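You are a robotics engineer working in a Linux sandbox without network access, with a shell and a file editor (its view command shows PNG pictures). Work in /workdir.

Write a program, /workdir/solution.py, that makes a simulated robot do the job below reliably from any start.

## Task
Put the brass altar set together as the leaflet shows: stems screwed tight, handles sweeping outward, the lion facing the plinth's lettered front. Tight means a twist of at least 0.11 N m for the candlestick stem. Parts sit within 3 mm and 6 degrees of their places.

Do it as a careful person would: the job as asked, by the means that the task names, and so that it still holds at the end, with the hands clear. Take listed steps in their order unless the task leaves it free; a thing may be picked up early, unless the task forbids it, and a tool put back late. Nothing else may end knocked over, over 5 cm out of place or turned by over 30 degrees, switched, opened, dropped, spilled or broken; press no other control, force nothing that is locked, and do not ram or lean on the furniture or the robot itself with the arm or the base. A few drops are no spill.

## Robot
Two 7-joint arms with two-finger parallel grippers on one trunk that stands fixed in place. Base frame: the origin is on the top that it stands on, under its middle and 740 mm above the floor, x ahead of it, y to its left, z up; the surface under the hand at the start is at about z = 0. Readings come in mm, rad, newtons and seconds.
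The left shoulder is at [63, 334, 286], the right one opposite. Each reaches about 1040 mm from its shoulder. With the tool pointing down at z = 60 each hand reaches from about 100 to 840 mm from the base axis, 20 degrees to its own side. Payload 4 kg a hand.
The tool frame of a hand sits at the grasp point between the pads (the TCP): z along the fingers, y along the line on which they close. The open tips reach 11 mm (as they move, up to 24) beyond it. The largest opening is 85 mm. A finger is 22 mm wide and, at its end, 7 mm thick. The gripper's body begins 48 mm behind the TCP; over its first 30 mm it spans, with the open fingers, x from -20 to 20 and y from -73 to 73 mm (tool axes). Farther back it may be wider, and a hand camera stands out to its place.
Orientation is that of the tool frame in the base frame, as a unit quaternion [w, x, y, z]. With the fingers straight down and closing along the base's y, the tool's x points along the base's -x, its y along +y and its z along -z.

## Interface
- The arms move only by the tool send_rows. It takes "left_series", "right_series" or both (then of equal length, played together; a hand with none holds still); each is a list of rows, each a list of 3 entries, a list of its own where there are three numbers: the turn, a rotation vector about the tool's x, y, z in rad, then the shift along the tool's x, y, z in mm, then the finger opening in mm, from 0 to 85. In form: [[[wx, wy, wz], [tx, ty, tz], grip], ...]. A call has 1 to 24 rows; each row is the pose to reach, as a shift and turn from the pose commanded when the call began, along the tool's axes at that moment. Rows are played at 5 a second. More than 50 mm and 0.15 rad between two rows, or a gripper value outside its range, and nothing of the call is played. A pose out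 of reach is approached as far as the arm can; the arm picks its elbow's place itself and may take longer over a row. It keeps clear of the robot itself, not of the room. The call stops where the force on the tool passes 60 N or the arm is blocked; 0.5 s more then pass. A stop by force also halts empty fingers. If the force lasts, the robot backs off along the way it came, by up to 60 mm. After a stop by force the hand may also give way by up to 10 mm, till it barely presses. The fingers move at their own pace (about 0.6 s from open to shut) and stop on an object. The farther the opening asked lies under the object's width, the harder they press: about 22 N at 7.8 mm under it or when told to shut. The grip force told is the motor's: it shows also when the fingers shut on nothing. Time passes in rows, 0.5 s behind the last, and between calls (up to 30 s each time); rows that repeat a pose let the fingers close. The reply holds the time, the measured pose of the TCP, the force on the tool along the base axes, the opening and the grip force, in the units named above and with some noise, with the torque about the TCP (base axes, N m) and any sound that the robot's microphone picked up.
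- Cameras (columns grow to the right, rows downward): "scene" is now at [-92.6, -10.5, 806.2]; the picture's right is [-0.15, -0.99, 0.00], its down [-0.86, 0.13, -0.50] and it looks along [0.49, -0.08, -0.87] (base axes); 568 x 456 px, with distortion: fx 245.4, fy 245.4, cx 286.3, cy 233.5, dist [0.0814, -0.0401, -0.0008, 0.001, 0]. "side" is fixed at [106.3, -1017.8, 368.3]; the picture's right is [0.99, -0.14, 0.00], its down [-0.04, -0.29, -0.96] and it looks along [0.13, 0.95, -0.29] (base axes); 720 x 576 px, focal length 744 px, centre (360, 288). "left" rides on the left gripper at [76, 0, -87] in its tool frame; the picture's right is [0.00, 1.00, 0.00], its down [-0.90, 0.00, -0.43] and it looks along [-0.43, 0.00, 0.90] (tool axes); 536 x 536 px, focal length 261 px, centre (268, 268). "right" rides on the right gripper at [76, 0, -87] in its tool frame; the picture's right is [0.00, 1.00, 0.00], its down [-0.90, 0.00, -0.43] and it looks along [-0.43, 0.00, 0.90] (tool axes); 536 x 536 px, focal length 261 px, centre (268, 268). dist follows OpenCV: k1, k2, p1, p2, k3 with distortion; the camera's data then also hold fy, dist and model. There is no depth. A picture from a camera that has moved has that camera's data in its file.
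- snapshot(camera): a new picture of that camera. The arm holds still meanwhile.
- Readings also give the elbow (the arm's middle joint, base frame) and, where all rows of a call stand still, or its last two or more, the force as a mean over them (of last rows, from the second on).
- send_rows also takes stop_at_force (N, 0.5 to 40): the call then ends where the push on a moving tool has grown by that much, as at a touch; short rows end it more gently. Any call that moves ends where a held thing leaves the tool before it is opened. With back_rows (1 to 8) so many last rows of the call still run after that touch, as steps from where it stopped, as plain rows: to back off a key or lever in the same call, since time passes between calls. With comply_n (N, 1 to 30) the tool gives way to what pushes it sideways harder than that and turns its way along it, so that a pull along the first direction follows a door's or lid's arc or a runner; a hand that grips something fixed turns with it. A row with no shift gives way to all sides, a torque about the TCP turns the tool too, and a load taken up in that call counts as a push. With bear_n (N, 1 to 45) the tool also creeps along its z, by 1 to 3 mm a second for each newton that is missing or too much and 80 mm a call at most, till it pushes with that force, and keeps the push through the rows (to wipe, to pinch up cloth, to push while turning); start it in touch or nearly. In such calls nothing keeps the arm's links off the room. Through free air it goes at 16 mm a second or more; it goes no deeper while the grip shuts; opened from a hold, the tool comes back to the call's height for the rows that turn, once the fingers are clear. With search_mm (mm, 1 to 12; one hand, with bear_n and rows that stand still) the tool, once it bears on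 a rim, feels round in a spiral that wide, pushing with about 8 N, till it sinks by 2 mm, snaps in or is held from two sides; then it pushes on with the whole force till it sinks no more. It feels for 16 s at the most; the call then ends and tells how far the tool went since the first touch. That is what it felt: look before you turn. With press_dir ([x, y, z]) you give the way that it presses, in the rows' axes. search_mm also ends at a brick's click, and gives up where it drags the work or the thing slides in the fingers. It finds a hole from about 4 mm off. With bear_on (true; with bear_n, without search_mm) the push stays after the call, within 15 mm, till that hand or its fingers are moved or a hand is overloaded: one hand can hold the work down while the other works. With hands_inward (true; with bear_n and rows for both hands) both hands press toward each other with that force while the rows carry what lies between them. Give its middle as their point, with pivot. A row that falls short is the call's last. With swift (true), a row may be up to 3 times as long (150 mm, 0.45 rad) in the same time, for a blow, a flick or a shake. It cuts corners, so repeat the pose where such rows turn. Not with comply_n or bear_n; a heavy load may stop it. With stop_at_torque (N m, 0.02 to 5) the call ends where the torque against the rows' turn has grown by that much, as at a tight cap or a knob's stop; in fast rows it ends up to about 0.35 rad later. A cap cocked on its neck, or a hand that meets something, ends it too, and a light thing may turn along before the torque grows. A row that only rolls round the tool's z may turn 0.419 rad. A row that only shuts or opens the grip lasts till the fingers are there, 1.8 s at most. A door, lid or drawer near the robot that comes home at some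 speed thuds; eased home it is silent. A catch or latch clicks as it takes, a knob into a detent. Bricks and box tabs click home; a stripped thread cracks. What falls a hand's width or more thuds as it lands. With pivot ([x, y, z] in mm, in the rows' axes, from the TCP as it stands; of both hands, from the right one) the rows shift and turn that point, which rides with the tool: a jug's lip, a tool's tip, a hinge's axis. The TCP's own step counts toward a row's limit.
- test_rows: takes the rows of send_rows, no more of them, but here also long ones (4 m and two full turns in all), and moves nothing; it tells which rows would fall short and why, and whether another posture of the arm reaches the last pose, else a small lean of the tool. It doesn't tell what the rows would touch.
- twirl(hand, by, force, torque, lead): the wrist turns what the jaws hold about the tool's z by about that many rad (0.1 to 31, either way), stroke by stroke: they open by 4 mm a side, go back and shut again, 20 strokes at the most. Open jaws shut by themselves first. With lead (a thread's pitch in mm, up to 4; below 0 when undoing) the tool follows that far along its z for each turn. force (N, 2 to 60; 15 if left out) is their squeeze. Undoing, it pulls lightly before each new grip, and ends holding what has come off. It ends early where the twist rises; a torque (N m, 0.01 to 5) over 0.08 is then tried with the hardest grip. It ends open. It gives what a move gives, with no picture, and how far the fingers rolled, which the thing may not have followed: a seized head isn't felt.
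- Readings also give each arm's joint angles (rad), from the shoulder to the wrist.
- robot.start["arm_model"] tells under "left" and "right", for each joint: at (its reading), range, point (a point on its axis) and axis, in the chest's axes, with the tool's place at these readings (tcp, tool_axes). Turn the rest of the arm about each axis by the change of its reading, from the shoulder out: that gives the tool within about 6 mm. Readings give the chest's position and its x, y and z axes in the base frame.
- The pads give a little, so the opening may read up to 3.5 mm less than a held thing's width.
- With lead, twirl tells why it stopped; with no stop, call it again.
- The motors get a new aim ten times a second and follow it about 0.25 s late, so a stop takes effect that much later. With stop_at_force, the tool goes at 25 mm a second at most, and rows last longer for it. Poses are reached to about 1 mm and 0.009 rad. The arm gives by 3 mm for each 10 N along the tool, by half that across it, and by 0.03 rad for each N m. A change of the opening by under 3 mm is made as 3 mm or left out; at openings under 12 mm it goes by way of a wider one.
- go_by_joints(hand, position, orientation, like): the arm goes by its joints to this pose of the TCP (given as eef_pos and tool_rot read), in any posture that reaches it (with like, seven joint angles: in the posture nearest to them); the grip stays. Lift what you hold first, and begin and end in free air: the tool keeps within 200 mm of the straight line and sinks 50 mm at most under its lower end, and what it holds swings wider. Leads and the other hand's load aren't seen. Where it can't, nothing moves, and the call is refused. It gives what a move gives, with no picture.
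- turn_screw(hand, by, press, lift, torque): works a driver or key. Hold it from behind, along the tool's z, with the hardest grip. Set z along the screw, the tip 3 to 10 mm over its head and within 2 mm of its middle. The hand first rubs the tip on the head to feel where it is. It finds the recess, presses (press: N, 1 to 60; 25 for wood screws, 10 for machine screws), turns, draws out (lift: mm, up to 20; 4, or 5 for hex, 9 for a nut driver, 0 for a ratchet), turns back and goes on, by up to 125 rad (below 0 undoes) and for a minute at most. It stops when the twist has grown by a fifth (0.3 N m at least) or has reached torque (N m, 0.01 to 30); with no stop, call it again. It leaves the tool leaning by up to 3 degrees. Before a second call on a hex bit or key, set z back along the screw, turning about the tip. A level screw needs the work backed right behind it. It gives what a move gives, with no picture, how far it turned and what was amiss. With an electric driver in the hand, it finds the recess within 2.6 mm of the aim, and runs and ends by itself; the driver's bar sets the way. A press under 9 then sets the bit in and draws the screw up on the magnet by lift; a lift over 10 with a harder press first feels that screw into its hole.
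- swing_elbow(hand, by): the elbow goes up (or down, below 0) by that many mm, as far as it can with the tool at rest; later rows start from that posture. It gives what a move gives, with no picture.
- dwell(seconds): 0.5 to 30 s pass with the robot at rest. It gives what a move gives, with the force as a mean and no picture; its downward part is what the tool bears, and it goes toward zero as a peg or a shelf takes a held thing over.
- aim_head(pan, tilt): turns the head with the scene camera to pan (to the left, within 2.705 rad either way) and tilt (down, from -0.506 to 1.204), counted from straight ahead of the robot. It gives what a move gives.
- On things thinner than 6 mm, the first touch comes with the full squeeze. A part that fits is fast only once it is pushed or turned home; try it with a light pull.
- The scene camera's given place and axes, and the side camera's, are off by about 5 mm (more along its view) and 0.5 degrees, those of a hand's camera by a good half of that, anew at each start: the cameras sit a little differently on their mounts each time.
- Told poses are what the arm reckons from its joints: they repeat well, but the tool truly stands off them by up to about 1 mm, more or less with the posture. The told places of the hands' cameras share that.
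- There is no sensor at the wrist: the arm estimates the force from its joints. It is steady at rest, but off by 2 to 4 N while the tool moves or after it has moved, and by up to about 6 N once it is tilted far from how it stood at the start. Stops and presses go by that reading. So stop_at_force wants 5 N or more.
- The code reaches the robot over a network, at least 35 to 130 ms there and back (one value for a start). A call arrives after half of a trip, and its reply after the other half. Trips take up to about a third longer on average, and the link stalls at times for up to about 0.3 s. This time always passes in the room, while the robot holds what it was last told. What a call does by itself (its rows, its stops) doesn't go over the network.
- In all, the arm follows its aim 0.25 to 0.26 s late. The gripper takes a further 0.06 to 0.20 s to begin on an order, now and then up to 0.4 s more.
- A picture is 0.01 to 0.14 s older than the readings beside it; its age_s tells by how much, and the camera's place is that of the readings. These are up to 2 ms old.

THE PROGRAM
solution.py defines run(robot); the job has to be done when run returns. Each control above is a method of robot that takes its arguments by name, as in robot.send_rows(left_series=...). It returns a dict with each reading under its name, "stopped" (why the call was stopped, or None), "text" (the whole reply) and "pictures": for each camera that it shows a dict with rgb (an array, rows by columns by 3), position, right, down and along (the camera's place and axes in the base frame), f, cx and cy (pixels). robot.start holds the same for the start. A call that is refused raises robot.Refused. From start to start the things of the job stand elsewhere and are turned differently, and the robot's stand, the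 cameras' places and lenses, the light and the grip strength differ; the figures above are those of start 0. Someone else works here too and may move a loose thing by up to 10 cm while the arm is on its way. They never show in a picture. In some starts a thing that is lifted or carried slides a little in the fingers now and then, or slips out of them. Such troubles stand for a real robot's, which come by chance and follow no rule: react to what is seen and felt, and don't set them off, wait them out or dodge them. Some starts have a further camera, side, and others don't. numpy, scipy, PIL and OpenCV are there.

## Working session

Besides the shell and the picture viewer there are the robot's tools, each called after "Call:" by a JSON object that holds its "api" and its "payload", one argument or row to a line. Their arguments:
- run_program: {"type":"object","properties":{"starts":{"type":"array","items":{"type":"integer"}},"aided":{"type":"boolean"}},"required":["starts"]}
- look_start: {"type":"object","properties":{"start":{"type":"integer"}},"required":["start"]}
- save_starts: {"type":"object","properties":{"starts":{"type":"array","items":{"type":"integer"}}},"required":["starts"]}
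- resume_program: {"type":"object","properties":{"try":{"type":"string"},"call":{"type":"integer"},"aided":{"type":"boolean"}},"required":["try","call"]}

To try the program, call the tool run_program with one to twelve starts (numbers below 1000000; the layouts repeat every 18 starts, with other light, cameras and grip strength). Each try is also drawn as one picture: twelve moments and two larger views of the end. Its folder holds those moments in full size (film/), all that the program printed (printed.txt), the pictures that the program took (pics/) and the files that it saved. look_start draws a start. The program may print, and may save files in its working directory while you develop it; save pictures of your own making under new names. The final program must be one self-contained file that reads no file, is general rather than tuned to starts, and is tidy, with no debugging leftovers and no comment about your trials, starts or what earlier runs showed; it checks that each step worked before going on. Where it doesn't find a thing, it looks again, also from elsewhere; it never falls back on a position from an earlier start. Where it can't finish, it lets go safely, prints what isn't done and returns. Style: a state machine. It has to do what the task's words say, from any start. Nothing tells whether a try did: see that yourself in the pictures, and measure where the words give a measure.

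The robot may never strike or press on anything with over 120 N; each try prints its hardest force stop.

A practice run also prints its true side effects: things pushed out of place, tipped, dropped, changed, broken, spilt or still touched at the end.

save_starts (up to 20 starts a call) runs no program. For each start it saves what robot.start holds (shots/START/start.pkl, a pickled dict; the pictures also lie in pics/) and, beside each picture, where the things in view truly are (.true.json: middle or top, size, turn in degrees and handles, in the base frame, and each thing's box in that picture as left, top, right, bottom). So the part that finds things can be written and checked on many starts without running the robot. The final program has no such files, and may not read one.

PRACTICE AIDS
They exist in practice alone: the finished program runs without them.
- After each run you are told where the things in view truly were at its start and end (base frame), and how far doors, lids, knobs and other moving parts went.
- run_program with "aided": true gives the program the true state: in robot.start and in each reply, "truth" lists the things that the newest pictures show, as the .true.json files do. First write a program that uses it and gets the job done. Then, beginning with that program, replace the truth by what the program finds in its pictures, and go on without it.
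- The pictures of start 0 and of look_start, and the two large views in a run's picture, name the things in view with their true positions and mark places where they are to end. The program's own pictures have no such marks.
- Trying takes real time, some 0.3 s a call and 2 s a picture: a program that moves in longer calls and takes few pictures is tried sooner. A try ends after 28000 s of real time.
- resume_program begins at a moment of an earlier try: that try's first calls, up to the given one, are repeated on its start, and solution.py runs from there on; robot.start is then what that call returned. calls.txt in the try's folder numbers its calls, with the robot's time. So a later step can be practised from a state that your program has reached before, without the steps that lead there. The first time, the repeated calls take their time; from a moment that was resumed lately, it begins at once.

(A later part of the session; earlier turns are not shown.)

```bash
cd /workdir; cat src/d_vision.py
```

```text
# ---------------------------------------------------------------- pictures and edge fitting

class Thing:
    """A shape at a pose; base is the thing that it sits in or on, if any."""

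    def __init__(self, kind, T, shape=None, base=None):
        self.kind, self.T, self.shape, self.base = kind, T, shape or SHAPES[kind], base

    def rides_on(self, thing):
        return self.base is not None and (self.base is thing or self.base.rides_on(thing))

    @property
    def middle(self):
        return place(self.T, self.shape.middle)


def camera_pose(picture):
    axes = np.array([picture["right"], picture["down"], picture["along"]], float).T
    return pose(picture["position"], Rotation.from_matrix(axes).as_matrix())


class View:
    """One picture, with the pose of its camera (x right, y down, z along the view)."""

    def __init__(self, picture, mount=None, screens=()):
        rgb = np.ascontiguousarray(picture["rgb"][..., :3])
        self.f, self.centre = picture["f"], np.array([picture["cx"], picture["cy"]]) - 0.5
        if picture.get("dist") is not None:
            K = np.array([[self.f, 0, self.centre[0]], [0, picture.get("fy", self.f), self.centre[1]], [0, 0, 1]])
            rgb = cv2.undistort(rgb, K, np.array(picture["dist"], float), None, K * [1, self.f / K[1, 1], 1] ** np.eye(3))
        self.told = camera_pose(picture)
        self.mount = np.eye(4) if mount is None else mount
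        self.screens = list(screens)
        self.size = np.array(rgb.shape[1::-1])
        self.colour = rgb.astype(np.float32) / self.white(rgb)
        red, green, blue = cv2.split(cv2.GaussianBlur(self.colour, (0, 0), 0.7))
        self.yellow = (green - blue) / (red + green + blue + 0.06)
        self.redness = (red - green) / (red + green + blue + 0.06)
        self.screened = self.silhouette(self.screens)
        self.brass = (self.yellow > 0.075) & (self.redness < 0.09 + 0.9 * self.yellow) & ~self.screened

    @staticmethod
    def white(rgb):
        """The colour of the table's top: the usual one among the bright and nearly grey pixels."""
        pixels = rgb[::4, ::4].reshape(-1, 3).astype(np.float32)
        grey = pixels[np.ptp(pixels, axis=1) < 0.22 * pixels.max(1) + 1]
        if len(grey) < 50:
            return np.float32([170, 170, 170])
        level = grey.sum(1)
        return np.maximum(np.median(grey[level >= 0.75 * np.percentile(level, 97)], axis=0), 40)

    @property
    def T(self):
        return self.told @ self.mount

    def project(self, points):
        """Pixels and depths of points."""
        local = place(inverse(self.T), points)
        return self.f * local[..., :2] / np.maximum(local[..., 2:], 1.0) + self.centre, local[..., 2]

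    def inside(self, pixels, border=0):
        return ((pixels >= border) & (pixels <= self.size - 1 - border)).all(-1)

    def ground(self, pixels, height):
        """Where the rays through pixels meet a level plane."""
        local = (np.asarray(pixels, float) - self.centre) / self.f
        rays = np.concatenate([local, np.ones_like(local[..., :1])], -1) @ self.T[:3, :3].T
        return self.T[:3, 3] + rays * (height - self.T[2, 3]) / np.minimum(rays[..., 2:], -1e-3)

    def silhouette(self, things, corner=(0, 0), size=None):
        """Mask of things in the picture, or in a window of it."""
        mask = np.zeros(tuple(self.size if size is None else size)[::-1], np.uint8)
        for thing in things:
            slabs = thing.shape.slabs
            pixels, depth = self.project(place(thing.T, np.vstack(slabs)))
            pixels = np.clip((pixels - corner) * 8, -8e4, 8e4).round().astype(np.int32)
            start = 0
            for slab in slabs:
                span = slice(start, start + len(slab))
                start += len(slab)
                if depth[span].max() > 10:
                    cv2.fillConvexPoly(mask, cv2.convexHull(pixels[span]), 1, cv2.LINE_8, 3)
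        return mask.astype(bool)

    def hidden(self, points, things):
        """Which points lie behind any of the things."""
        eye = self.T[:3, 3]
        rays = points - eye
        lengths = norm(rays)
        hidden = np.zeros(len(points), bool)
        for thing in things:
            to_middle = thing.middle - eye
            near = np.flatnonzero(~hidden & (norm(np.cross(rays, to_middle)) < thing.shape.radius * lengths))
            if not len(near):
                continue
            back = inverse(thing.T)
            corners = thing.shape.corners - place(back, eye)
            offsets = (thing.shape.normals * corners[:, 0]).sum(1)
            corners, normals, offsets = corners[offsets < 0], thing.shape.normals[offsets < 0], offsets[offsets < 0]
            ways = (unit(rays[near]) @ thing.T[:3, :3]).astype(np.float32)
            within = np.ones((len(near), len(corners)), bool)
            for i in range(3):
                within &= ways @ np.cross(corners[:, i], corners[:, i - 1]).T.astype(np.float32) >= 0
            ray, face = np.nonzero(within)
            reach = offsets[face] / np.minimum((ways[ray] * normals[face]).sum(1), -1e-9)
            hidden[near[ray[reach < lengths[near[ray]] - 1.0]]] = True
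        return hidden

    def edges(self, thing, others=(), gap=2.5):
        """Indices of a thing's edge points that show in this picture, about gap pixels apart."""
        shape = thing.shape
        eye = place(inverse(thing.T), self.T[:3, 3])
        front = ((eye - shape.corners[:, 0]) * shape.normals).sum(1) > 0
        facing = front[shape.edge_sides].sum(1)
        index = np.flatnonzero((facing == 1) | ((facing == 2) & shape.edge_sharp))
        points = place(thing.T, shape.edge_points[index])
        pixels, depth = self.project(points)
        across = norm(np.cross(unit(shape.edge_points[index] - eye), shape.edge_ways[index]))
        keep = np.flatnonzero(self.inside(pixels, 4) & (depth > 25) & (across > 0.25))
        keep = keep[np.unique(np.round(pixels[keep] / gap) @ [1, 4096], return_index=True)[1]]
        return index[keep[~self.hidden(points[keep], [thing, *others, *self.screens])]]

    def match(self, thing, index, reach, masks=None):
        """Look across each edge point for an edge in the picture, up to reach pixels away.

        With masks (of the thing, and of other brass), only the outline counts, and only where yellow ends.
        Gives the points, how far off the edges lie (pixels), how that changes as a point moves, and a weight.
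        """
        points = place(thing.T, thing.shape.edge_points[index])
        pixels, depth = self.project(points)
        ways = unit(self.project(points + 0.1 * thing.shape.edge_ways[index] @ thing.T[:3, :3].T)[0] - pixels)
        normals = ways[:, ::-1] * [1, -1]
        steps = np.arange(-reach - 1.5, reach + 1.6, 0.5)

        def across(image, offsets):
            grids = [(pixels + side * ways)[:, None] + offsets[:, None] * normals[:, None] for side in (-1, 0, 1)]
            return sum(cv2.remap(image, grid.astype(np.float32), None, cv2.INTER_CUBIC,
                                 borderMode=cv2.BORDER_REPLICATE) for grid in grids) / 3

        if masks is None:
            profile = across(self.colour, steps)
            slope, faint = norm(profile[:, 2:] - profile[:, :-2]), 0.05
        else:
            own, other = (across(mask, np.array([-2.0, 2.0])) > 0.5 for mask in masks)
            outward = (own[:, 0].astype(int) - own[:, 1]) * ~(other & ~own).any(1)
            profile = across(self.yellow, steps) * outward[:, None]
            slope, faint = np.maximum(profile[:, :-2] - profile[:, 2:], 0), 0.015
        slope = (slope[:, :-2] + 2 * slope[:, 1:-1] + slope[:, 2:]) / 4
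        before, here, after, steps = slope[:, :-2], slope[:, 1:-1], slope[:, 2:], steps[3:-3]
        merit = ((here >= before) & (here > after)) * here / (here + 1.6 * faint) * np.exp(-(steps / reach) ** 2)
        rows, best = np.arange(len(index)), merit.argmax(1)
        before, here, after = before[rows, best], here[rows, best], after[rows, best]
        misses = steps[best] + 0.25 * (before - after) / np.minimum(before - 2 * here + after, -1e-6)
        weights = np.where(merit[rows, best] > 0, here ** 2 / (here ** 2 + faint ** 2), 0)
        towards = (normals * (pixels - self.centre)).sum(1, keepdims=True)
        slopes = np.hstack([normals * self.f, -towards]) / depth[:, None] @ self.T[:3, :3].T
        return points, np.where(weights > 0, misses, reach), slopes, weights

    def contrast(self, thing, others=()):
        """How much more brass a thing's silhouette is than the band around it, and how much of it is in view."""
        centre, depth = self.project(thing.middle)
        reach = 1.5 * thing.shape.radius * self.f / max(depth, 30) + 6
        corner, end = np.clip([centre - reach, centre + reach], 0, self.size).astype(int)
        if (end - corner).min() < 4:
            return 0.0, 0.0
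        window = np.s_[corner[1]:end[1], corner[0]:end[0]]
        mask = self.silhouette([thing], corner, end - corner)
        blind = self.silhouette([other for other in others if other.kind in BRASS], corner, end - corner)
        seen = ~self.screened[window] & ~grown(blind, 1)
        inner, band = ~grown(~mask, 1) & seen, grown(mask, 4) & ~grown(mask, 1) & seen
        if min(inner.sum(), band.sum()) < 12:
            return 0.0, 0.0
        brass = self.brass[window]
        return brass[inner].mean() - brass[band].mean(), np.sqrt(inner.sum()) * seen[mask].mean()


def grown(mask, pixels):
    disc = cv2.getStructuringElement(cv2.MORPH_ELLIPSE, (2 * pixels + 1,) * 2)
    return cv2.dilate(mask.astype(np.uint8), disc).astype(bool)


ON_TABLE, IN_PLACE, FIXED = (1e-4, 1e-4, 0.5, 20, 20, 0.3), (0.004, 0.004, 0.006, 0.3, 0.3, 0.2), (1e-4,) * 6
COARSE, FINE = (12, 8, 5, 3, 2, 1.5, 1.5), (3, 2, 1.5, 1.5)


def fit(thing, views, freedom=ON_TABLE, reaches=FINE, others=(), axes=np.eye(3), mount=None):
    """Move a thing until its edges lie on the pictures' edges; gives the share of its edges that then match.

    freedom holds how far it is expected to turn about and shift along the given axes. The others hide parts
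    of it, and those that ride on it move and count with it. With mount, the correction to the pose of the
    views' camera is adjusted too, in place.
    """
    spread = np.array([*freedom, 0.008, 0.008, 0.008, 4, 4, 4][:6 if mount is None else 12], float)
    moved, share = np.zeros(len(spread)), 0.0
    group = [thing] + [other for other in others if other.rides_on(thing)]
    everything = [thing] + [other for other in others if other is not thing]
    for count, reach in enumerate(reaches):
        if count == 0 or reaches[count - 1] >= 3:
            shown = [(view, member, view.edges(member, [other for other in everything if other is not member]))
                     for view in views for member in group]
            shown = [entry for entry in shown if len(entry[2]) >= 8]
            if not shown:
                return 0.0
        centre, rows, misses, weights = thing.middle, [], [], []
        for view, member, index in shown:
            masks = None
            if reach > 3 and member.kind in BRASS:
                brass = [other for other in everything if other.kind in BRASS and other is not member]
                masks = [view.silhouette(things).astype(np.float32) for things in ([member], brass)]
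            points, miss, slopes, weight = view.match(member, index, reach, masks)
            row = [np.cross(points - centre, slopes) @ axes, slopes @ axes]
            if mount is not None:
                camera = view.T
                row += [-np.cross(points - camera[:3, 3], slopes) @ camera[:3, :3], -slopes @ camera[:3, :3]]
            rows.append(np.hstack(row))
            misses.append(miss)
            weights.append(weight)
        rows, misses, weights = np.vstack(rows), np.concatenate(misses), np.concatenate(weights)
        step = np.zeros(len(spread))
        for scale in (0.7, 0.4, 0.25):
            trust = weights / (1 + ((misses - rows @ step) / (scale * reach)) ** 2) ** 2 / max(1, reach / 2) ** 2
            weighted = rows.T * trust
            step = np.linalg.solve(weighted @ rows + np.diag(spread ** -2), weighted @ misses - moved / spread ** 2)
        moved += step
        for member in group:
            member.T = pose(centre + axes @ step[3:6], axes @ step[:3]) @ pose(-centre) @ member.T
        if mount is not None:
            mount[:] = mount @ pose(step[9:], step[6:9])
        share = np.mean((np.abs(misses - rows @ step) < 0.8) * np.minimum(1, 2 * weights))
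    return share


def rest_poses(kind):
    """The ways a part can lie on the table, the upright one first, each with its middle over the origin."""
    shape = SHAPES[kind]
    downs = [-UP] + [np.array(down, float) for down in OTHER_RESTS.get(kind, ())]
    poses = []
    for down in downs:
        T = pose(turn=Rotation.align_vectors(-UP, down)[0].as_matrix()) if down[2] < 1 else spin(y=np.pi)
        poses.append(pose(-place(T, shape.middle) * [1, 1, 0] - place(T, shape.points)[:, 2].min() * UP) @ T)
    return poses


def yaw_choices(kind, rest, count=24):
    return [0.0] if kind in ROUND and abs(rest[2, 2]) > 0.99 else np.arange(count) * 2 * np.pi / count


def guesses(view, kinds, known):
    """Things whose silhouettes are like the brass patches that the known things don't account for."""
    explained = grown(view.silhouette(known), 2)
    mask = cv2.morphologyEx(view.brass.astype(np.uint8), cv2.MORPH_CLOSE, np.ones((3, 3), np.uint8)) & ~explained
    _, labels, boxes, centres = cv2.connectedComponentsWithStats(mask.astype(np.uint8))
    blind = view.screened | explained
    found = []
    for label in range(1, len(boxes)):
        spot = view.ground(centres[label], 20)
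        scale = view.f / max(view.project(spot)[1], 1)
        if not (150 < boxes[label, 4] / scale ** 2 < 16000 and boxes[label, 4] > 25 and on_table(spot)):
            continue
        corner = np.maximum(centres[label] - 110 * scale, 0).astype(int)
        end = np.minimum(centres[label] + 110 * scale, view.size).astype(int)
        window = np.s_[corner[1]:end[1], corner[0]:end[0]]
        patch, seen = labels[window] == label, ~blind[window]
        ranked = []
        for kind in kinds:
            for rest in RESTS[kind]:
                ratio = boxes[label, 4] / scale ** 2 / SHAPES[kind].radius ** 2
                if not 0.25 < ratio < 4.5:
                    continue
                height = place(rest, SHAPES[kind].middle)[2]
                tries = []
                for yaw in yaw_choices(kind, rest):
                    thing = Thing(kind, pose(view.ground(centres[label], height) * [1, 1, 0], (0, 0, yaw)) @ rest)
                    drawn = view.silhouette([thing], corner, end - corner)
                    moments = cv2.moments((drawn & seen).astype(np.uint8))
                    if not moments["m00"]:
                        continue
                    middle = np.array([moments["m10"], moments["m01"]]) / moments["m00"] + corner
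                    thing.T = pose(view.ground(centres[label], height) - view.ground(middle, height)) @ thing.T
                    drawn = np.roll(drawn, np.round(centres[label] - middle).astype(int), (1, 0)) & seen
                    tries.append(((drawn & patch).sum() / (drawn | patch).sum(), yaw, thing))
                tries.sort(key=lambda entry: -entry[0])
                ranked += tries[:1] + [t for t in tries if abs(wrap(t[1] - tries[0][1])) > 1.5][:1]
        ranked.sort(key=lambda entry: -entry[0])
        found += [thing for likeness, _, thing in ranked[:4] if likeness > max(0.5, ranked[0][0] - 0.15)]
    return found


def alike(a, b, reach=4.0):
    """Whether two things are the same kind in nearly the same pose."""
    between = inverse(a.T) @ b.T
    angle = lean_of(between) if a.kind in ROUND else norm(turn_of(between))
    return a.kind == b.kind and norm(a.middle - b.middle) < reach and angle < 0.2


def evidence(thing, views, others=(), reaches=COARSE, freedom=ON_TABLE):
    """Fit a guess and tell how well the pictures bear it out, from 0 to 1."""
    views = [view for view in views if view.inside(view.project(thing.middle)[0], 6)]
    views = sorted(views, key=lambda view: norm(view.T[:3, 3] - thing.middle))[:6]
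    share = fit(thing, views, freedom, reaches, others)
    if not share:
        return 0.0
    contrasts, weights = np.transpose([view.contrast(thing, [other for other in others if other is not thing])
                                       for view in views])
    return np.sqrt(share) * max(0.0, np.average(contrasts, weights=weights + 1e-6))


def settle_turn(thing, views, others):
    """Try a thing turned other ways about the vertical, and keep the way that the pictures bear out best."""
    centre = pose(thing.middle * [1, 1, 0])
    turns = yaw_choices(thing.kind, thing.T, 8 if thing.kind == "lid" else 2)
    tries = [Thing(thing.kind, centre @ spin(z=turn) @ inverse(centre) @ thing.T) for turn in turns]
    scores = [evidence(guess, views, others, COARSE[2:]) for guess in tries]
    if len(turns) > 1: print("   turn", thing.kind, np.round(scores, 2))
    thing.T, thing.score = tries[np.argmax(scores)].T, max(scores)


def detect(views, wanted, known=()):
    """The wanted kinds of things (each as often as it is listed) that the pictures show besides the known ones."""
    tried, rated = [], []
    hiding = [thing for thing in known if thing.kind != "leaflet"]
    for view in views:
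        for thing in guesses(view, sorted(set(wanted)), hiding):
            if not any(alike(thing, other, 5) for other in tried):
                tried += [Thing(thing.kind, thing.T), thing]
                thing.score = evidence(thing, views, known)
                rated.append(thing)
    found, wanted = [], list(wanted)
    for thing in sorted(rated, key=lambda thing: -thing.score):
        if thing.score > 0.4 and thing.kind in wanted and not any(overlap(thing, other) for other in found):
            found.append(thing)
            wanted.remove(thing.kind)
        elif thing.score > 0.4 and not any(overlap(thing, other) for other in found): print("   extra", thing.kind, thing.middle.round(), round(thing.score, 2))
    for thing in found:
        settle_turn(thing, views, [*known, *(other for other in found if other is not thing)])
    return found


def overlap(a, b):
    """Whether either thing's middle lies within the other's box."""
    return any((np.abs(place(inverse(q.T), p.middle) - q.shape.middle) < (q.shape.high - q.shape.low) / 2 + 3).all()
               or norm((p.middle - q.middle)[:2]) < 15 for p, q in ((a, b), (b, a)))


def detect_plinth(views, riders=()):
    """The plinth's pose, from its dark red top; its three holes, or the parts on it, tell its front.

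    riders are the parts on it, with poses in its frame.
    """
    tried, rated = [], []
    for view in views:
        red = (view.redness > 0.08) & (view.yellow < 0.05) & (view.colour[..., 0] < 0.9) & ~view.screened
        red = cv2.morphologyEx(red.astype(np.uint8), cv2.MORPH_OPEN, np.ones((2, 2), np.uint8))
        red = cv2.morphologyEx(red, cv2.MORPH_CLOSE, np.ones((9, 9), np.uint8))
        for outline in cv2.findContours(red, cv2.RETR_EXTERNAL, cv2.CHAIN_APPROX_SIMPLE)[0]:
            points = view.ground(outline[:, 0], 0.7 * PLINTH_TOP)[:, :2].astype(np.float32)
            centre, sides, degrees = cv2.minAreaRect(points)
            if not (on_table(centre) and 270 < max(sides) < 345 and 85 < min(sides) < 150):
                continue
            for flip in (0, np.pi):
                start = pose((*centre, 0), (0, 0, np.radians(degrees) + np.pi / 2 * (sides[1] > sides[0]) + flip))
                plinth = Thing("plinth", start)
                if not any(alike(plinth, other, 8) for other in tried):
                    parts = [Thing(rider.kind, start @ rider.T, base=plinth) for rider in riders]
                    rated.append((fit(plinth, views, reaches=COARSE, others=parts), plinth.T))
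                    tried += [Thing("plinth", start), plinth]
    share, T = max(rated, key=lambda entry: entry[0], default=(0, None))
    return T if share > 0.3 else None


def detect_handles(stand, views, others):
    """The handles that stand in the stand's slots, whichever way round it is."""
    rated = []
    for flip in (0, np.pi):
        handles = [Thing("handle", stand.T @ spin(z=flip) @ slot, base=stand) for slot in RACK_SLOTS]
        shares = [fit(handle, views, IN_PLACE, FINE, [*others, stand]) for handle in handles]
        rated.append((max(shares), flip, [handle for handle, share in zip(handles, shares) if share > 0.33]))
        print("   handles", np.round(shares, 2))
    _, flip, handles = max(rated, key=lambda entry: entry[0])
    stand.T = stand.T @ spin(z=flip)
    return handles


def detect_leaflets(view):
    """The leaflets that stand along the far side of the work, from their outlines in the head's picture."""
    grey = cv2.GaussianBlur(np.log(view.colour + 0.1), (0, 0), 0.9)
    slopes = np.stack([cv2.Sobel(grey, cv2.CV_32F, *order) / 8 for order in ((1, 0), (0, 1))], -1)
    bearings = np.arange(12) * np.pi / 12
    strength = norm(np.moveaxis(slopes @ [np.cos(bearings), np.sin(bearings)], 2, -1))
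    strength = np.maximum(strength - np.roll(strength, 6, -1), 0)
    strength = strength / (strength + 0.02)
    spots = np.stack(np.meshgrid(np.arange(440, 680, 5), np.arange(-900, 900, 5), [0]), -1).reshape(-1, 3)
    best, yaws = np.zeros(len(spots)), np.zeros(len(spots))
    for yaw in np.add.outer([-np.pi / 2, np.pi / 2], np.arange(-0.27, 0.28, 0.03)).ravel():
        corners = view.project(spots[:, None] + place(spin(z=yaw), LEAFLET_BOARD))[0].astype(np.float32)
        sides = np.roll(corners, -1, 1) - corners
        across = np.round(np.arctan2(sides[..., 0], -sides[..., 1]) * 12 / np.pi).astype(int) % 12
        pixels = np.round(corners + np.linspace(0.03, 0.97, 14)[:, None, None, None] * sides).astype(int)
        x, y = np.moveaxis(np.clip(pixels, 0, view.size - 1), -1, 0)
        score = np.sqrt((strength[y, x, across] * view.inside(pixels)).mean(0)).mean(1) ** 2
        best, yaws = np.maximum(score, best), np.where(score > best, yaw, yaws)
    leaflets = []
    for _ in range(3):
        i = best.argmax()
        if best[i] > 0.42:
            leaflets.append(Thing("leaflet", pose(spots[i], (0, 0, yaws[i]))))
        best[np.abs(spots[:, 1] - spots[i, 1]) < 400] = 0
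    return leaflets


def on_table(point):
    return -60 < point[0] < 620 and abs(point[1]) < 800


BRASS = ("urn", "handle", "lid", "stem", "pan", "socket", "rack", "stand")
OTHER_RESTS = {"stem": [(1, 0, 0.02)]}
RESTS = {kind: rest_poses(kind) for kind in BRASS}
```

```bash
cd /workdir; cat src/e_motion.py; cat dev/env.py dev/guard.py dev/build.sh dev/x2.py
```

```text
# ---------------------------------------------------------------- obstacles and arms

FLIGHT_HEIGHT = 335.0


class Setback(Exception):
    """A step didn't go as it should; the part is looked for and taken again."""


def column(x, y, radius, height):
    a, z = np.meshgrid(np.arange(0, 2 * np.pi, 16 / radius), np.arange(0, height, 16))
    return np.c_[x + radius * np.cos(a.ravel()), y + radius * np.sin(a.ravel()), z.ravel()]


class Gripper:
    """The hand at one opening, with what it holds, for measuring gaps to clouds of points."""

    def __init__(self, opening, load=None):
        boxes = hand_boxes(opening)
        if load is not None:
            boxes.append((load.T @ pose(load.shape.middle), (load.shape.high - load.shape.low) / 2))
        self.frames = np.array([T for T, _ in boxes])
        self.halves = np.array([half for _, half in boxes])
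        signs = np.array(list(itertools.product((-1, 1), repeat=3)))
        self.corners = np.vstack([place(T, signs * half) for T, half in boxes])
        self.low, self.high = self.corners.min(0), self.corners.max(0)

    def gap(self, tool, cloud, limit=25.0):
        """The smallest gap to the points, up to limit."""
        local = place(inverse(tool), cloud)
        local = local[((local > self.low - limit) & (local < self.high + limit)).all(1)]
        if not len(local):
            return limit
        inside = (local[None] - self.frames[:, None, :3, 3]) @ self.frames[:, :3, :3]
        return min(limit, norm(np.maximum(np.abs(inside) - self.halves[:, None], 0)).min())

    def lowest(self, tool):
        return (self.corners @ tool[2, :3]).min() + tool[2, 3]


class Arm:
    """One arm: its readings, its reach, and the calls that move it."""

    def __init__(self, robot, name):
        self.robot, self.name = robot, name
        model, chest = robot.start["arm_model"][name], np.array(robot.start["chest position"])
        joints = np.array(model["point"])
        self.shoulder = chest + [*joints[0, :2], joints[1, 2]]
        self.upper, self.fore, self.wrist = norm(np.diff([*joints[[1, 3, 5]], model["tcp"]], axis=0))
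        self.signs = np.resize([np.sign(np.dot(model["axis"][6], model["tool_axes"][2])), 1], 7)
        self.side = np.sign(self.shoulder[1])
        self.read(robot.start)
        self.aim, self.opening = self.tool, 85.0
        self.mount, self.offsets, self.load, self.parked = np.eye(4), [], None, False

    def read(self, reply):
        def value(key):
            return np.array(reply[f"{self.name}_{key}"], float)

        self.tool = pose(value("eef_pos"), Rotation.from_quat(np.roll(value("tool_rot"), -1)).as_matrix())
        self.joints, self.elbow, self.force, self.torque = map(value, ("joint angles", "elbow", "force", "torque"))
        self.width, self.squeeze = float(value("gripper_width")), float(value("grip_force"))
        self.stopped = reply["stopped"]
        self.short = any("out of reach" in key for key in reply)

    def look(self):
        """A picture from the hand's camera. Its pose also gives the tool's more finely than the readings do."""
        picture = self.robot.snapshot(camera=self.name)["pictures"][self.name]
        self.offsets.append(picture["position"] - (self.tool @ CAMERA)[:3, 3])
        picture = dict(picture, position=picture["position"] - np.median(self.offsets, axis=0))
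        self.tool = camera_pose(picture) @ inverse(CAMERA)
        return View(picture, self.mount, hand_screens(self.tool, self.width))

    def rows(self, poses, opening):
        rows, turn = [], np.zeros(3)
        for step in inverse(self.aim) @ np.array(poses):
            short = turn_of(step)
            turn = min(short, short - 2 * np.pi * unit(short), key=lambda vector: norm(vector - turn))
            rows.append([turn.tolist(), step[:3, 3].tolist(), float(opening)])
        return {f"{self.name}_series": rows}

    def play(self, poses, opening=None, **options):
        """Send one call of rows; tells whether it ran to its end."""
        self.opening = self.opening if opening is None else opening
        self.parked = False
        reply = self.robot.send_rows(**self.rows(poses, self.opening), **options)
        self.read(reply)
        yielded = "now the measured one" in reply["text"] or self.short or self.stopped
        self.aim = self.tool if yielded or distance(self.tool, poses[-1]) > 6 else poses[-1]
        return not (self.stopped or self.short)

    def follow(self, path, step=32.0, turn=0.13, **options):
        """Go through poses in even rows; tells whether the last was reached without a stop."""
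        poses = subdivide([self.aim, *path], step, turn)
        return all(self.play(poses[i:i + 22], **options) for i in range(0, len(poses), 22))

    def set_fingers(self, opening):
        self.play([self.aim] * 5, float(np.clip(opening, 0, 85)))

    def can_follow(self, path):
        """Ask the controller whether it would get through these poses."""
        poses = [path[i] for i in np.unique(np.linspace(0, len(path) - 1, 24).round().astype(int))]
        try:
            return "fall short" not in self.robot.test_rows(**self.rows(poses, self.opening))["text"]
        except self.robot.Refused:
            return False

    def posture(self, position, way):
        """With the elbow up: the first six joint angles, the wrist's span, and the tool's axes with the last at 0."""
        wrist = position - self.wrist * way
        span = norm(wrist - self.shoulder)
        out = (wrist - self.shoulder) / span
        bearing = np.arctan2(out[1], out[0])
        corners = np.arccos(np.clip([(self.upper ** 2 + span ** 2 - self.fore ** 2) / (2 * self.upper * span),
                                     (span ** 2 - self.upper ** 2 - self.fore ** 2) / (2 * self.upper * self.fore)], -1, 1))
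        lift, elbow = np.arccos(out[2]) - corners[0], corners[1]
        forearm = about_z(bearing) @ about_y(lift + elbow)
        x, y, z = way @ forearm
        twist, bend = np.arctan2(y, x), np.arccos(np.clip(z, -1, 1))
        axes = forearm @ about_z(twist) @ about_y(bend) * [-1, -1, 1]
        return np.array([-bearing, lift, 0, elbow, twist, bend]), span, axes

    def angles(self, tool):
        """The joint angles of that posture, as a left arm counts them, and the wrist's span from the shoulder."""
        angles, span, axes = self.posture(tool[:3, 3], tool[:3, 2])
        return np.append(angles, yaw_of(axes.T @ tool[:3, :3])), span

    def strain(self, tool):
        """A cost for nearing the arm's limits; infinite beyond them."""
        (*_, twist, bend, roll), span = self.angles(tool)
        if not (250 < span < self.upper + self.fore - 6 and bend < 1.98 and abs(twist) < 2.4 and abs(roll) < 2.9):
            return np.inf
        excess = np.array([(285 - span) / 40, (span - 680) / 50, (0.4 - bend) / 0.3, (bend - 1.8) / 0.2,
                           (abs(roll) - 2.3) / 0.5])
        return (np.maximum(excess, 0) ** 2).sum() + 0.02 * roll ** 2 + 0.3 * (span / 700) ** 2

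    def arc(self, start, end, bow=0.0):
        """Poses from start to end that lead the wrist round the shoulder and keep its roll within range."""
        def polar(T):
            x, y, _ = T[:3, 3] - self.wrist * T[:3, 2] - self.shoulder
            return np.array([np.hypot(x, y), np.arctan2(y, x), T[2, 3], self.angles(T)[0][6]])

        a, b = polar(start), polar(end)
        tilt = swing(start[:3, 2], end[:3, 2])
        count = int(max(distance(start, end) / 35, abs(b[3] - a[3]) / 0.2, abs(b[1] - a[1]) / 0.12, norm(tilt) / 0.12)) + 1
        poses = []
        for t in np.arange(1, count) / count:
            radius, bearing, height, roll = a + t * (b - a) - [bow * np.sin(np.pi * t), 0, 0, 0]
            way = Rotation.from_rotvec(t * tilt).apply(start[:3, 2])
            position = self.shoulder + [radius * np.cos(bearing), radius * np.sin(bearing), 0] + self.wrist * way
            position[2] = height
            poses.append(pose(position, self.posture(position, way)[2]) @ spin(z=roll))
        return poses + [end]

    def fly(self, goal):
        """Go by the joints to a pose high above the table, ending with the elbow up; tells whether it got there."""
        if self.aim[2, 3] < FLIGHT_HEIGHT - 1:
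            self.follow([raised(self.aim, FLIGHT_HEIGHT)])
        quaternion = np.roll(Rotation.from_matrix(goal[:3, :3]).as_quat(), 1)
        self.read(self.robot.go_by_joints(hand=self.name, position=goal[:3, 3].tolist(), orientation=quaternion.tolist(),
                                          like=(self.signs * self.angles(goal)[0]).tolist()))
        arrived = distance(self.tool, goal) < 6 and not self.stopped
        self.aim, self.parked = goal if arrived else self.tool, False
        return arrived


def subdivide(path, step, turn):
    """The poses of a path after its first, with more put in so that no step is too long."""
    poses = []
    for A, B in zip(path, path[1:]):
        rotation = turn_of(inverse(A) @ B)
        count = int(max(distance(A, B) / step, norm(rotation) / turn)) + 1
        poses += [pose(A[:3, 3] + t * (B - A)[:3, 3], (A @ pose(turn=t * rotation))[:3, :3])
                  for t in np.arange(1, count + 1) / count]
    return poses


def raised(T, height, way=UP):
    """A pose brought up to a height along a direction."""
    return pose(way * max(0.0, height - T[2, 3]) / max(way[2], 0.5)) @ T


def routes(arm, start, end, gripper, cloud, margin=20.0):
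    """Free paths from start to end: up, round the shoulder and down, the lowest first."""
    def gap(T):
        return min(gripper.gap(T, cloud), gripper.lowest(T))

    def free(path, wanted):
        return all(np.isfinite(arm.strain(T)) for T in path) and all(gap(T) >= wanted(T) for T in path)

    def leg(T, height):
        least = min(8.0, gap(T) - 0.5)
        tops = (raised(T, height, way) for way in (unit(UP - T[:3, 2]), UP, -T[:3, 2]))
        return next((top for top in tops if free(subdivide([T, top], 20, 1), lambda _: least)), None)

    floor = min(start[2, 3], end[2, 3])
    for height in (floor, *np.arange(floor // 50 * 50 + 50, 420, 50)):
        A, B = leg(start, height), leg(end, height)
        if A is None or B is None:
            continue
        ends = [(T, gap(T) - 0.5) for T in (A, B)]
        for bow in (0, 90, -90)[:1 if distance(A, B) < 120 else 3]:
            over = arm.arc(A, B, bow)
            if free(over, lambda T: min(margin, *(least + 0.2 * distance(T, top) for top, least in ends))):
                yield [A, *over, end]
import glob,pickle,json,os,sys
def load(*extra,only=None):
    g={}
    for f in (only or sorted(glob.glob('/workdir/src/*.py')))+list(extra): exec(compile(open(f).read(),f,'exec'),g)
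    return g
def overlay(g,view,things,s=4,pad=12,others=(),reach=1.5,box=None):
    np=g['np'];cv2=g['cv2']
    pts=np.vstack([view.project(g['place'](t.T,t.shape.points))[0] for t in things])
    lo=np.clip(pts.min(0)-pad,0,view.size-8).astype(int); hi=np.clip(pts.max(0)+pad,lo+8,view.size).astype(int)
    if box: s=min(s,box/max(hi-lo))
    im=np.clip(view.colour[lo[1]:hi[1],lo[0]:hi[0],::-1]*215,0,255).astype('u1')
    im=cv2.resize(im,None,fx=s,fy=s,interpolation=cv2.INTER_CUBIC)
    for t in things:
        idx=view.edges(t,[o for o in list(others)+list(things) if o is not t],gap=1.5)
        if len(idx)==0: continue
        P,m,_,w=view.match(t,idx,reach)
        for u,mm,ww in zip(view.project(P)[0],m,w):
            c=(0,255,0) if abs(mm)<0.8 and ww>0.3 else (255,0,255)
            cv2.circle(im,tuple(((u-lo+0.5)*s-0.5).round().astype(int)),1 if s>2.5 else 0,c,-1)
    return im
def tile(ims,out,width=1600):
    import numpy as np,cv2
    rows=[[]];w=0
    for i in ims:
        if w+i.shape[1]>width and rows[-1]: rows.append([]);w=0
        rows[-1].append(i);w+=i.shape[1]
    R=[]
    for r in rows:
        H=max(i.shape[0] for i in r); a=np.hstack([cv2.copyMakeBorder(i,0,H-i.shape[0],0,0,0) for i in r]); R.append(a)
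    W=max(a.shape[1] for a in R)
    cv2.imwrite(out,np.vstack([cv2.copyMakeBorder(a,0,0,0,W-a.shape[1],0) for a in R]))
class Fake:
    class Refused(Exception): pass
    def __init__(s,start=0): s.start=pickle.load(open(f'/workdir/shots/{start}/start.pkl','rb'))

import time as _time
class _Stop(BaseException): pass
class _Guard:
    def __init__(s,r,calls,secs): s._r=r; s._n=0; s._t=_time.time(); s._calls=calls; s._secs=secs; s.start=r.start; s.Refused=r.Refused
    def __getattr__(s,k):
        f=getattr(s._r,k)
        def call(*a,**kw):
            s._n+=1
            if s._n>s._calls or _time.time()-s._t>s._secs: raise _Stop(f'WATCHDOG after {s._n} calls')
            return f(*a,**kw)
        return call
_run=run
def run(robot):
    import signal,threading
    g=_Guard(robot,_CALLS,_SECS)
    def alarm(*a): raise _Stop('WATCHDOG alarm')
    try: signal.signal(signal.SIGALRM,alarm); signal.alarm(_SECS+60)
    except Exception as e: print('no alarm',e)
    try: _run(g)
    except _Stop as e: print(e)
    try: signal.alarm(0)
    except Exception: pass
    print('real time',round(_time.time()-g._t),'cpu',round(_time.process_time()))
#!/bin/bash
# usage: dev/build.sh [dev files...]  -> solution.py (with watchdog when dev files are given)
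cd /workdir
cat src/*.py "$@" > solution.py
if [ $# -gt 0 ]; then cat dev/guard.py >> solution.py; fi
python3 -c "import ast;ast.parse(open('solution.py').read())" && wc -l solution.py

_CALLS,_SECS=80,200
import pickle
def upright(x,y,z,yaw): return pose((x,y,z),(0,0,yaw))@TOOL_DOWN
def run(robot):
    arms=[Arm(robot,n) for n in HANDS]
    truth={t['name']+str(t.get('centre')):t for t in robot.start.get('truth',[])}
    out=[]
    def go(arm,goal):
        r=robot.go_by_joints(hand=arm.name,position=goal[:3,3].tolist(),orientation=np.roll(Rotation.from_matrix(goal[:3,:3]).as_quat(),1).tolist(),like=[float(a) for a in arm.angles(goal)])
        arm.read(r); arm.aim=goal
        if distance(arm.tool,goal)>2 or r['stopped']: print('OFF',arm.name,r['text'])
    def snap(name,arm=None):
        r=robot.snapshot(camera=name)
        for t in r.get('truth',[]): truth[t['name']+str(t.get('centre'))]=t
        out.append(dict(name=name,pic=r['pictures'][name],tool=None if arm is None else arm.tool,width=None if arm is None else arm.width))
    def park(arm): go(arm,upright(130,arm.side*700,400,np.pi+arm.side*1.2))
    for arm in arms: arm.follow([raised(arm.aim,335)])
    for arm in arms: park(arm)
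    robot.aim_head(pan=0.0,tilt=1.0); snap('scene')
    for arm in arms:
        for x,y in ((320,520),(330,310),(310,100)):
            go(arm,upright(x,arm.side*y,335,np.pi)@spin(y=0.2)); snap(arm.name,arm)
        park(arm)
    pickle.dump(dict(views=out,truth=list(truth.values())),open('survey.pkl','wb'))
```

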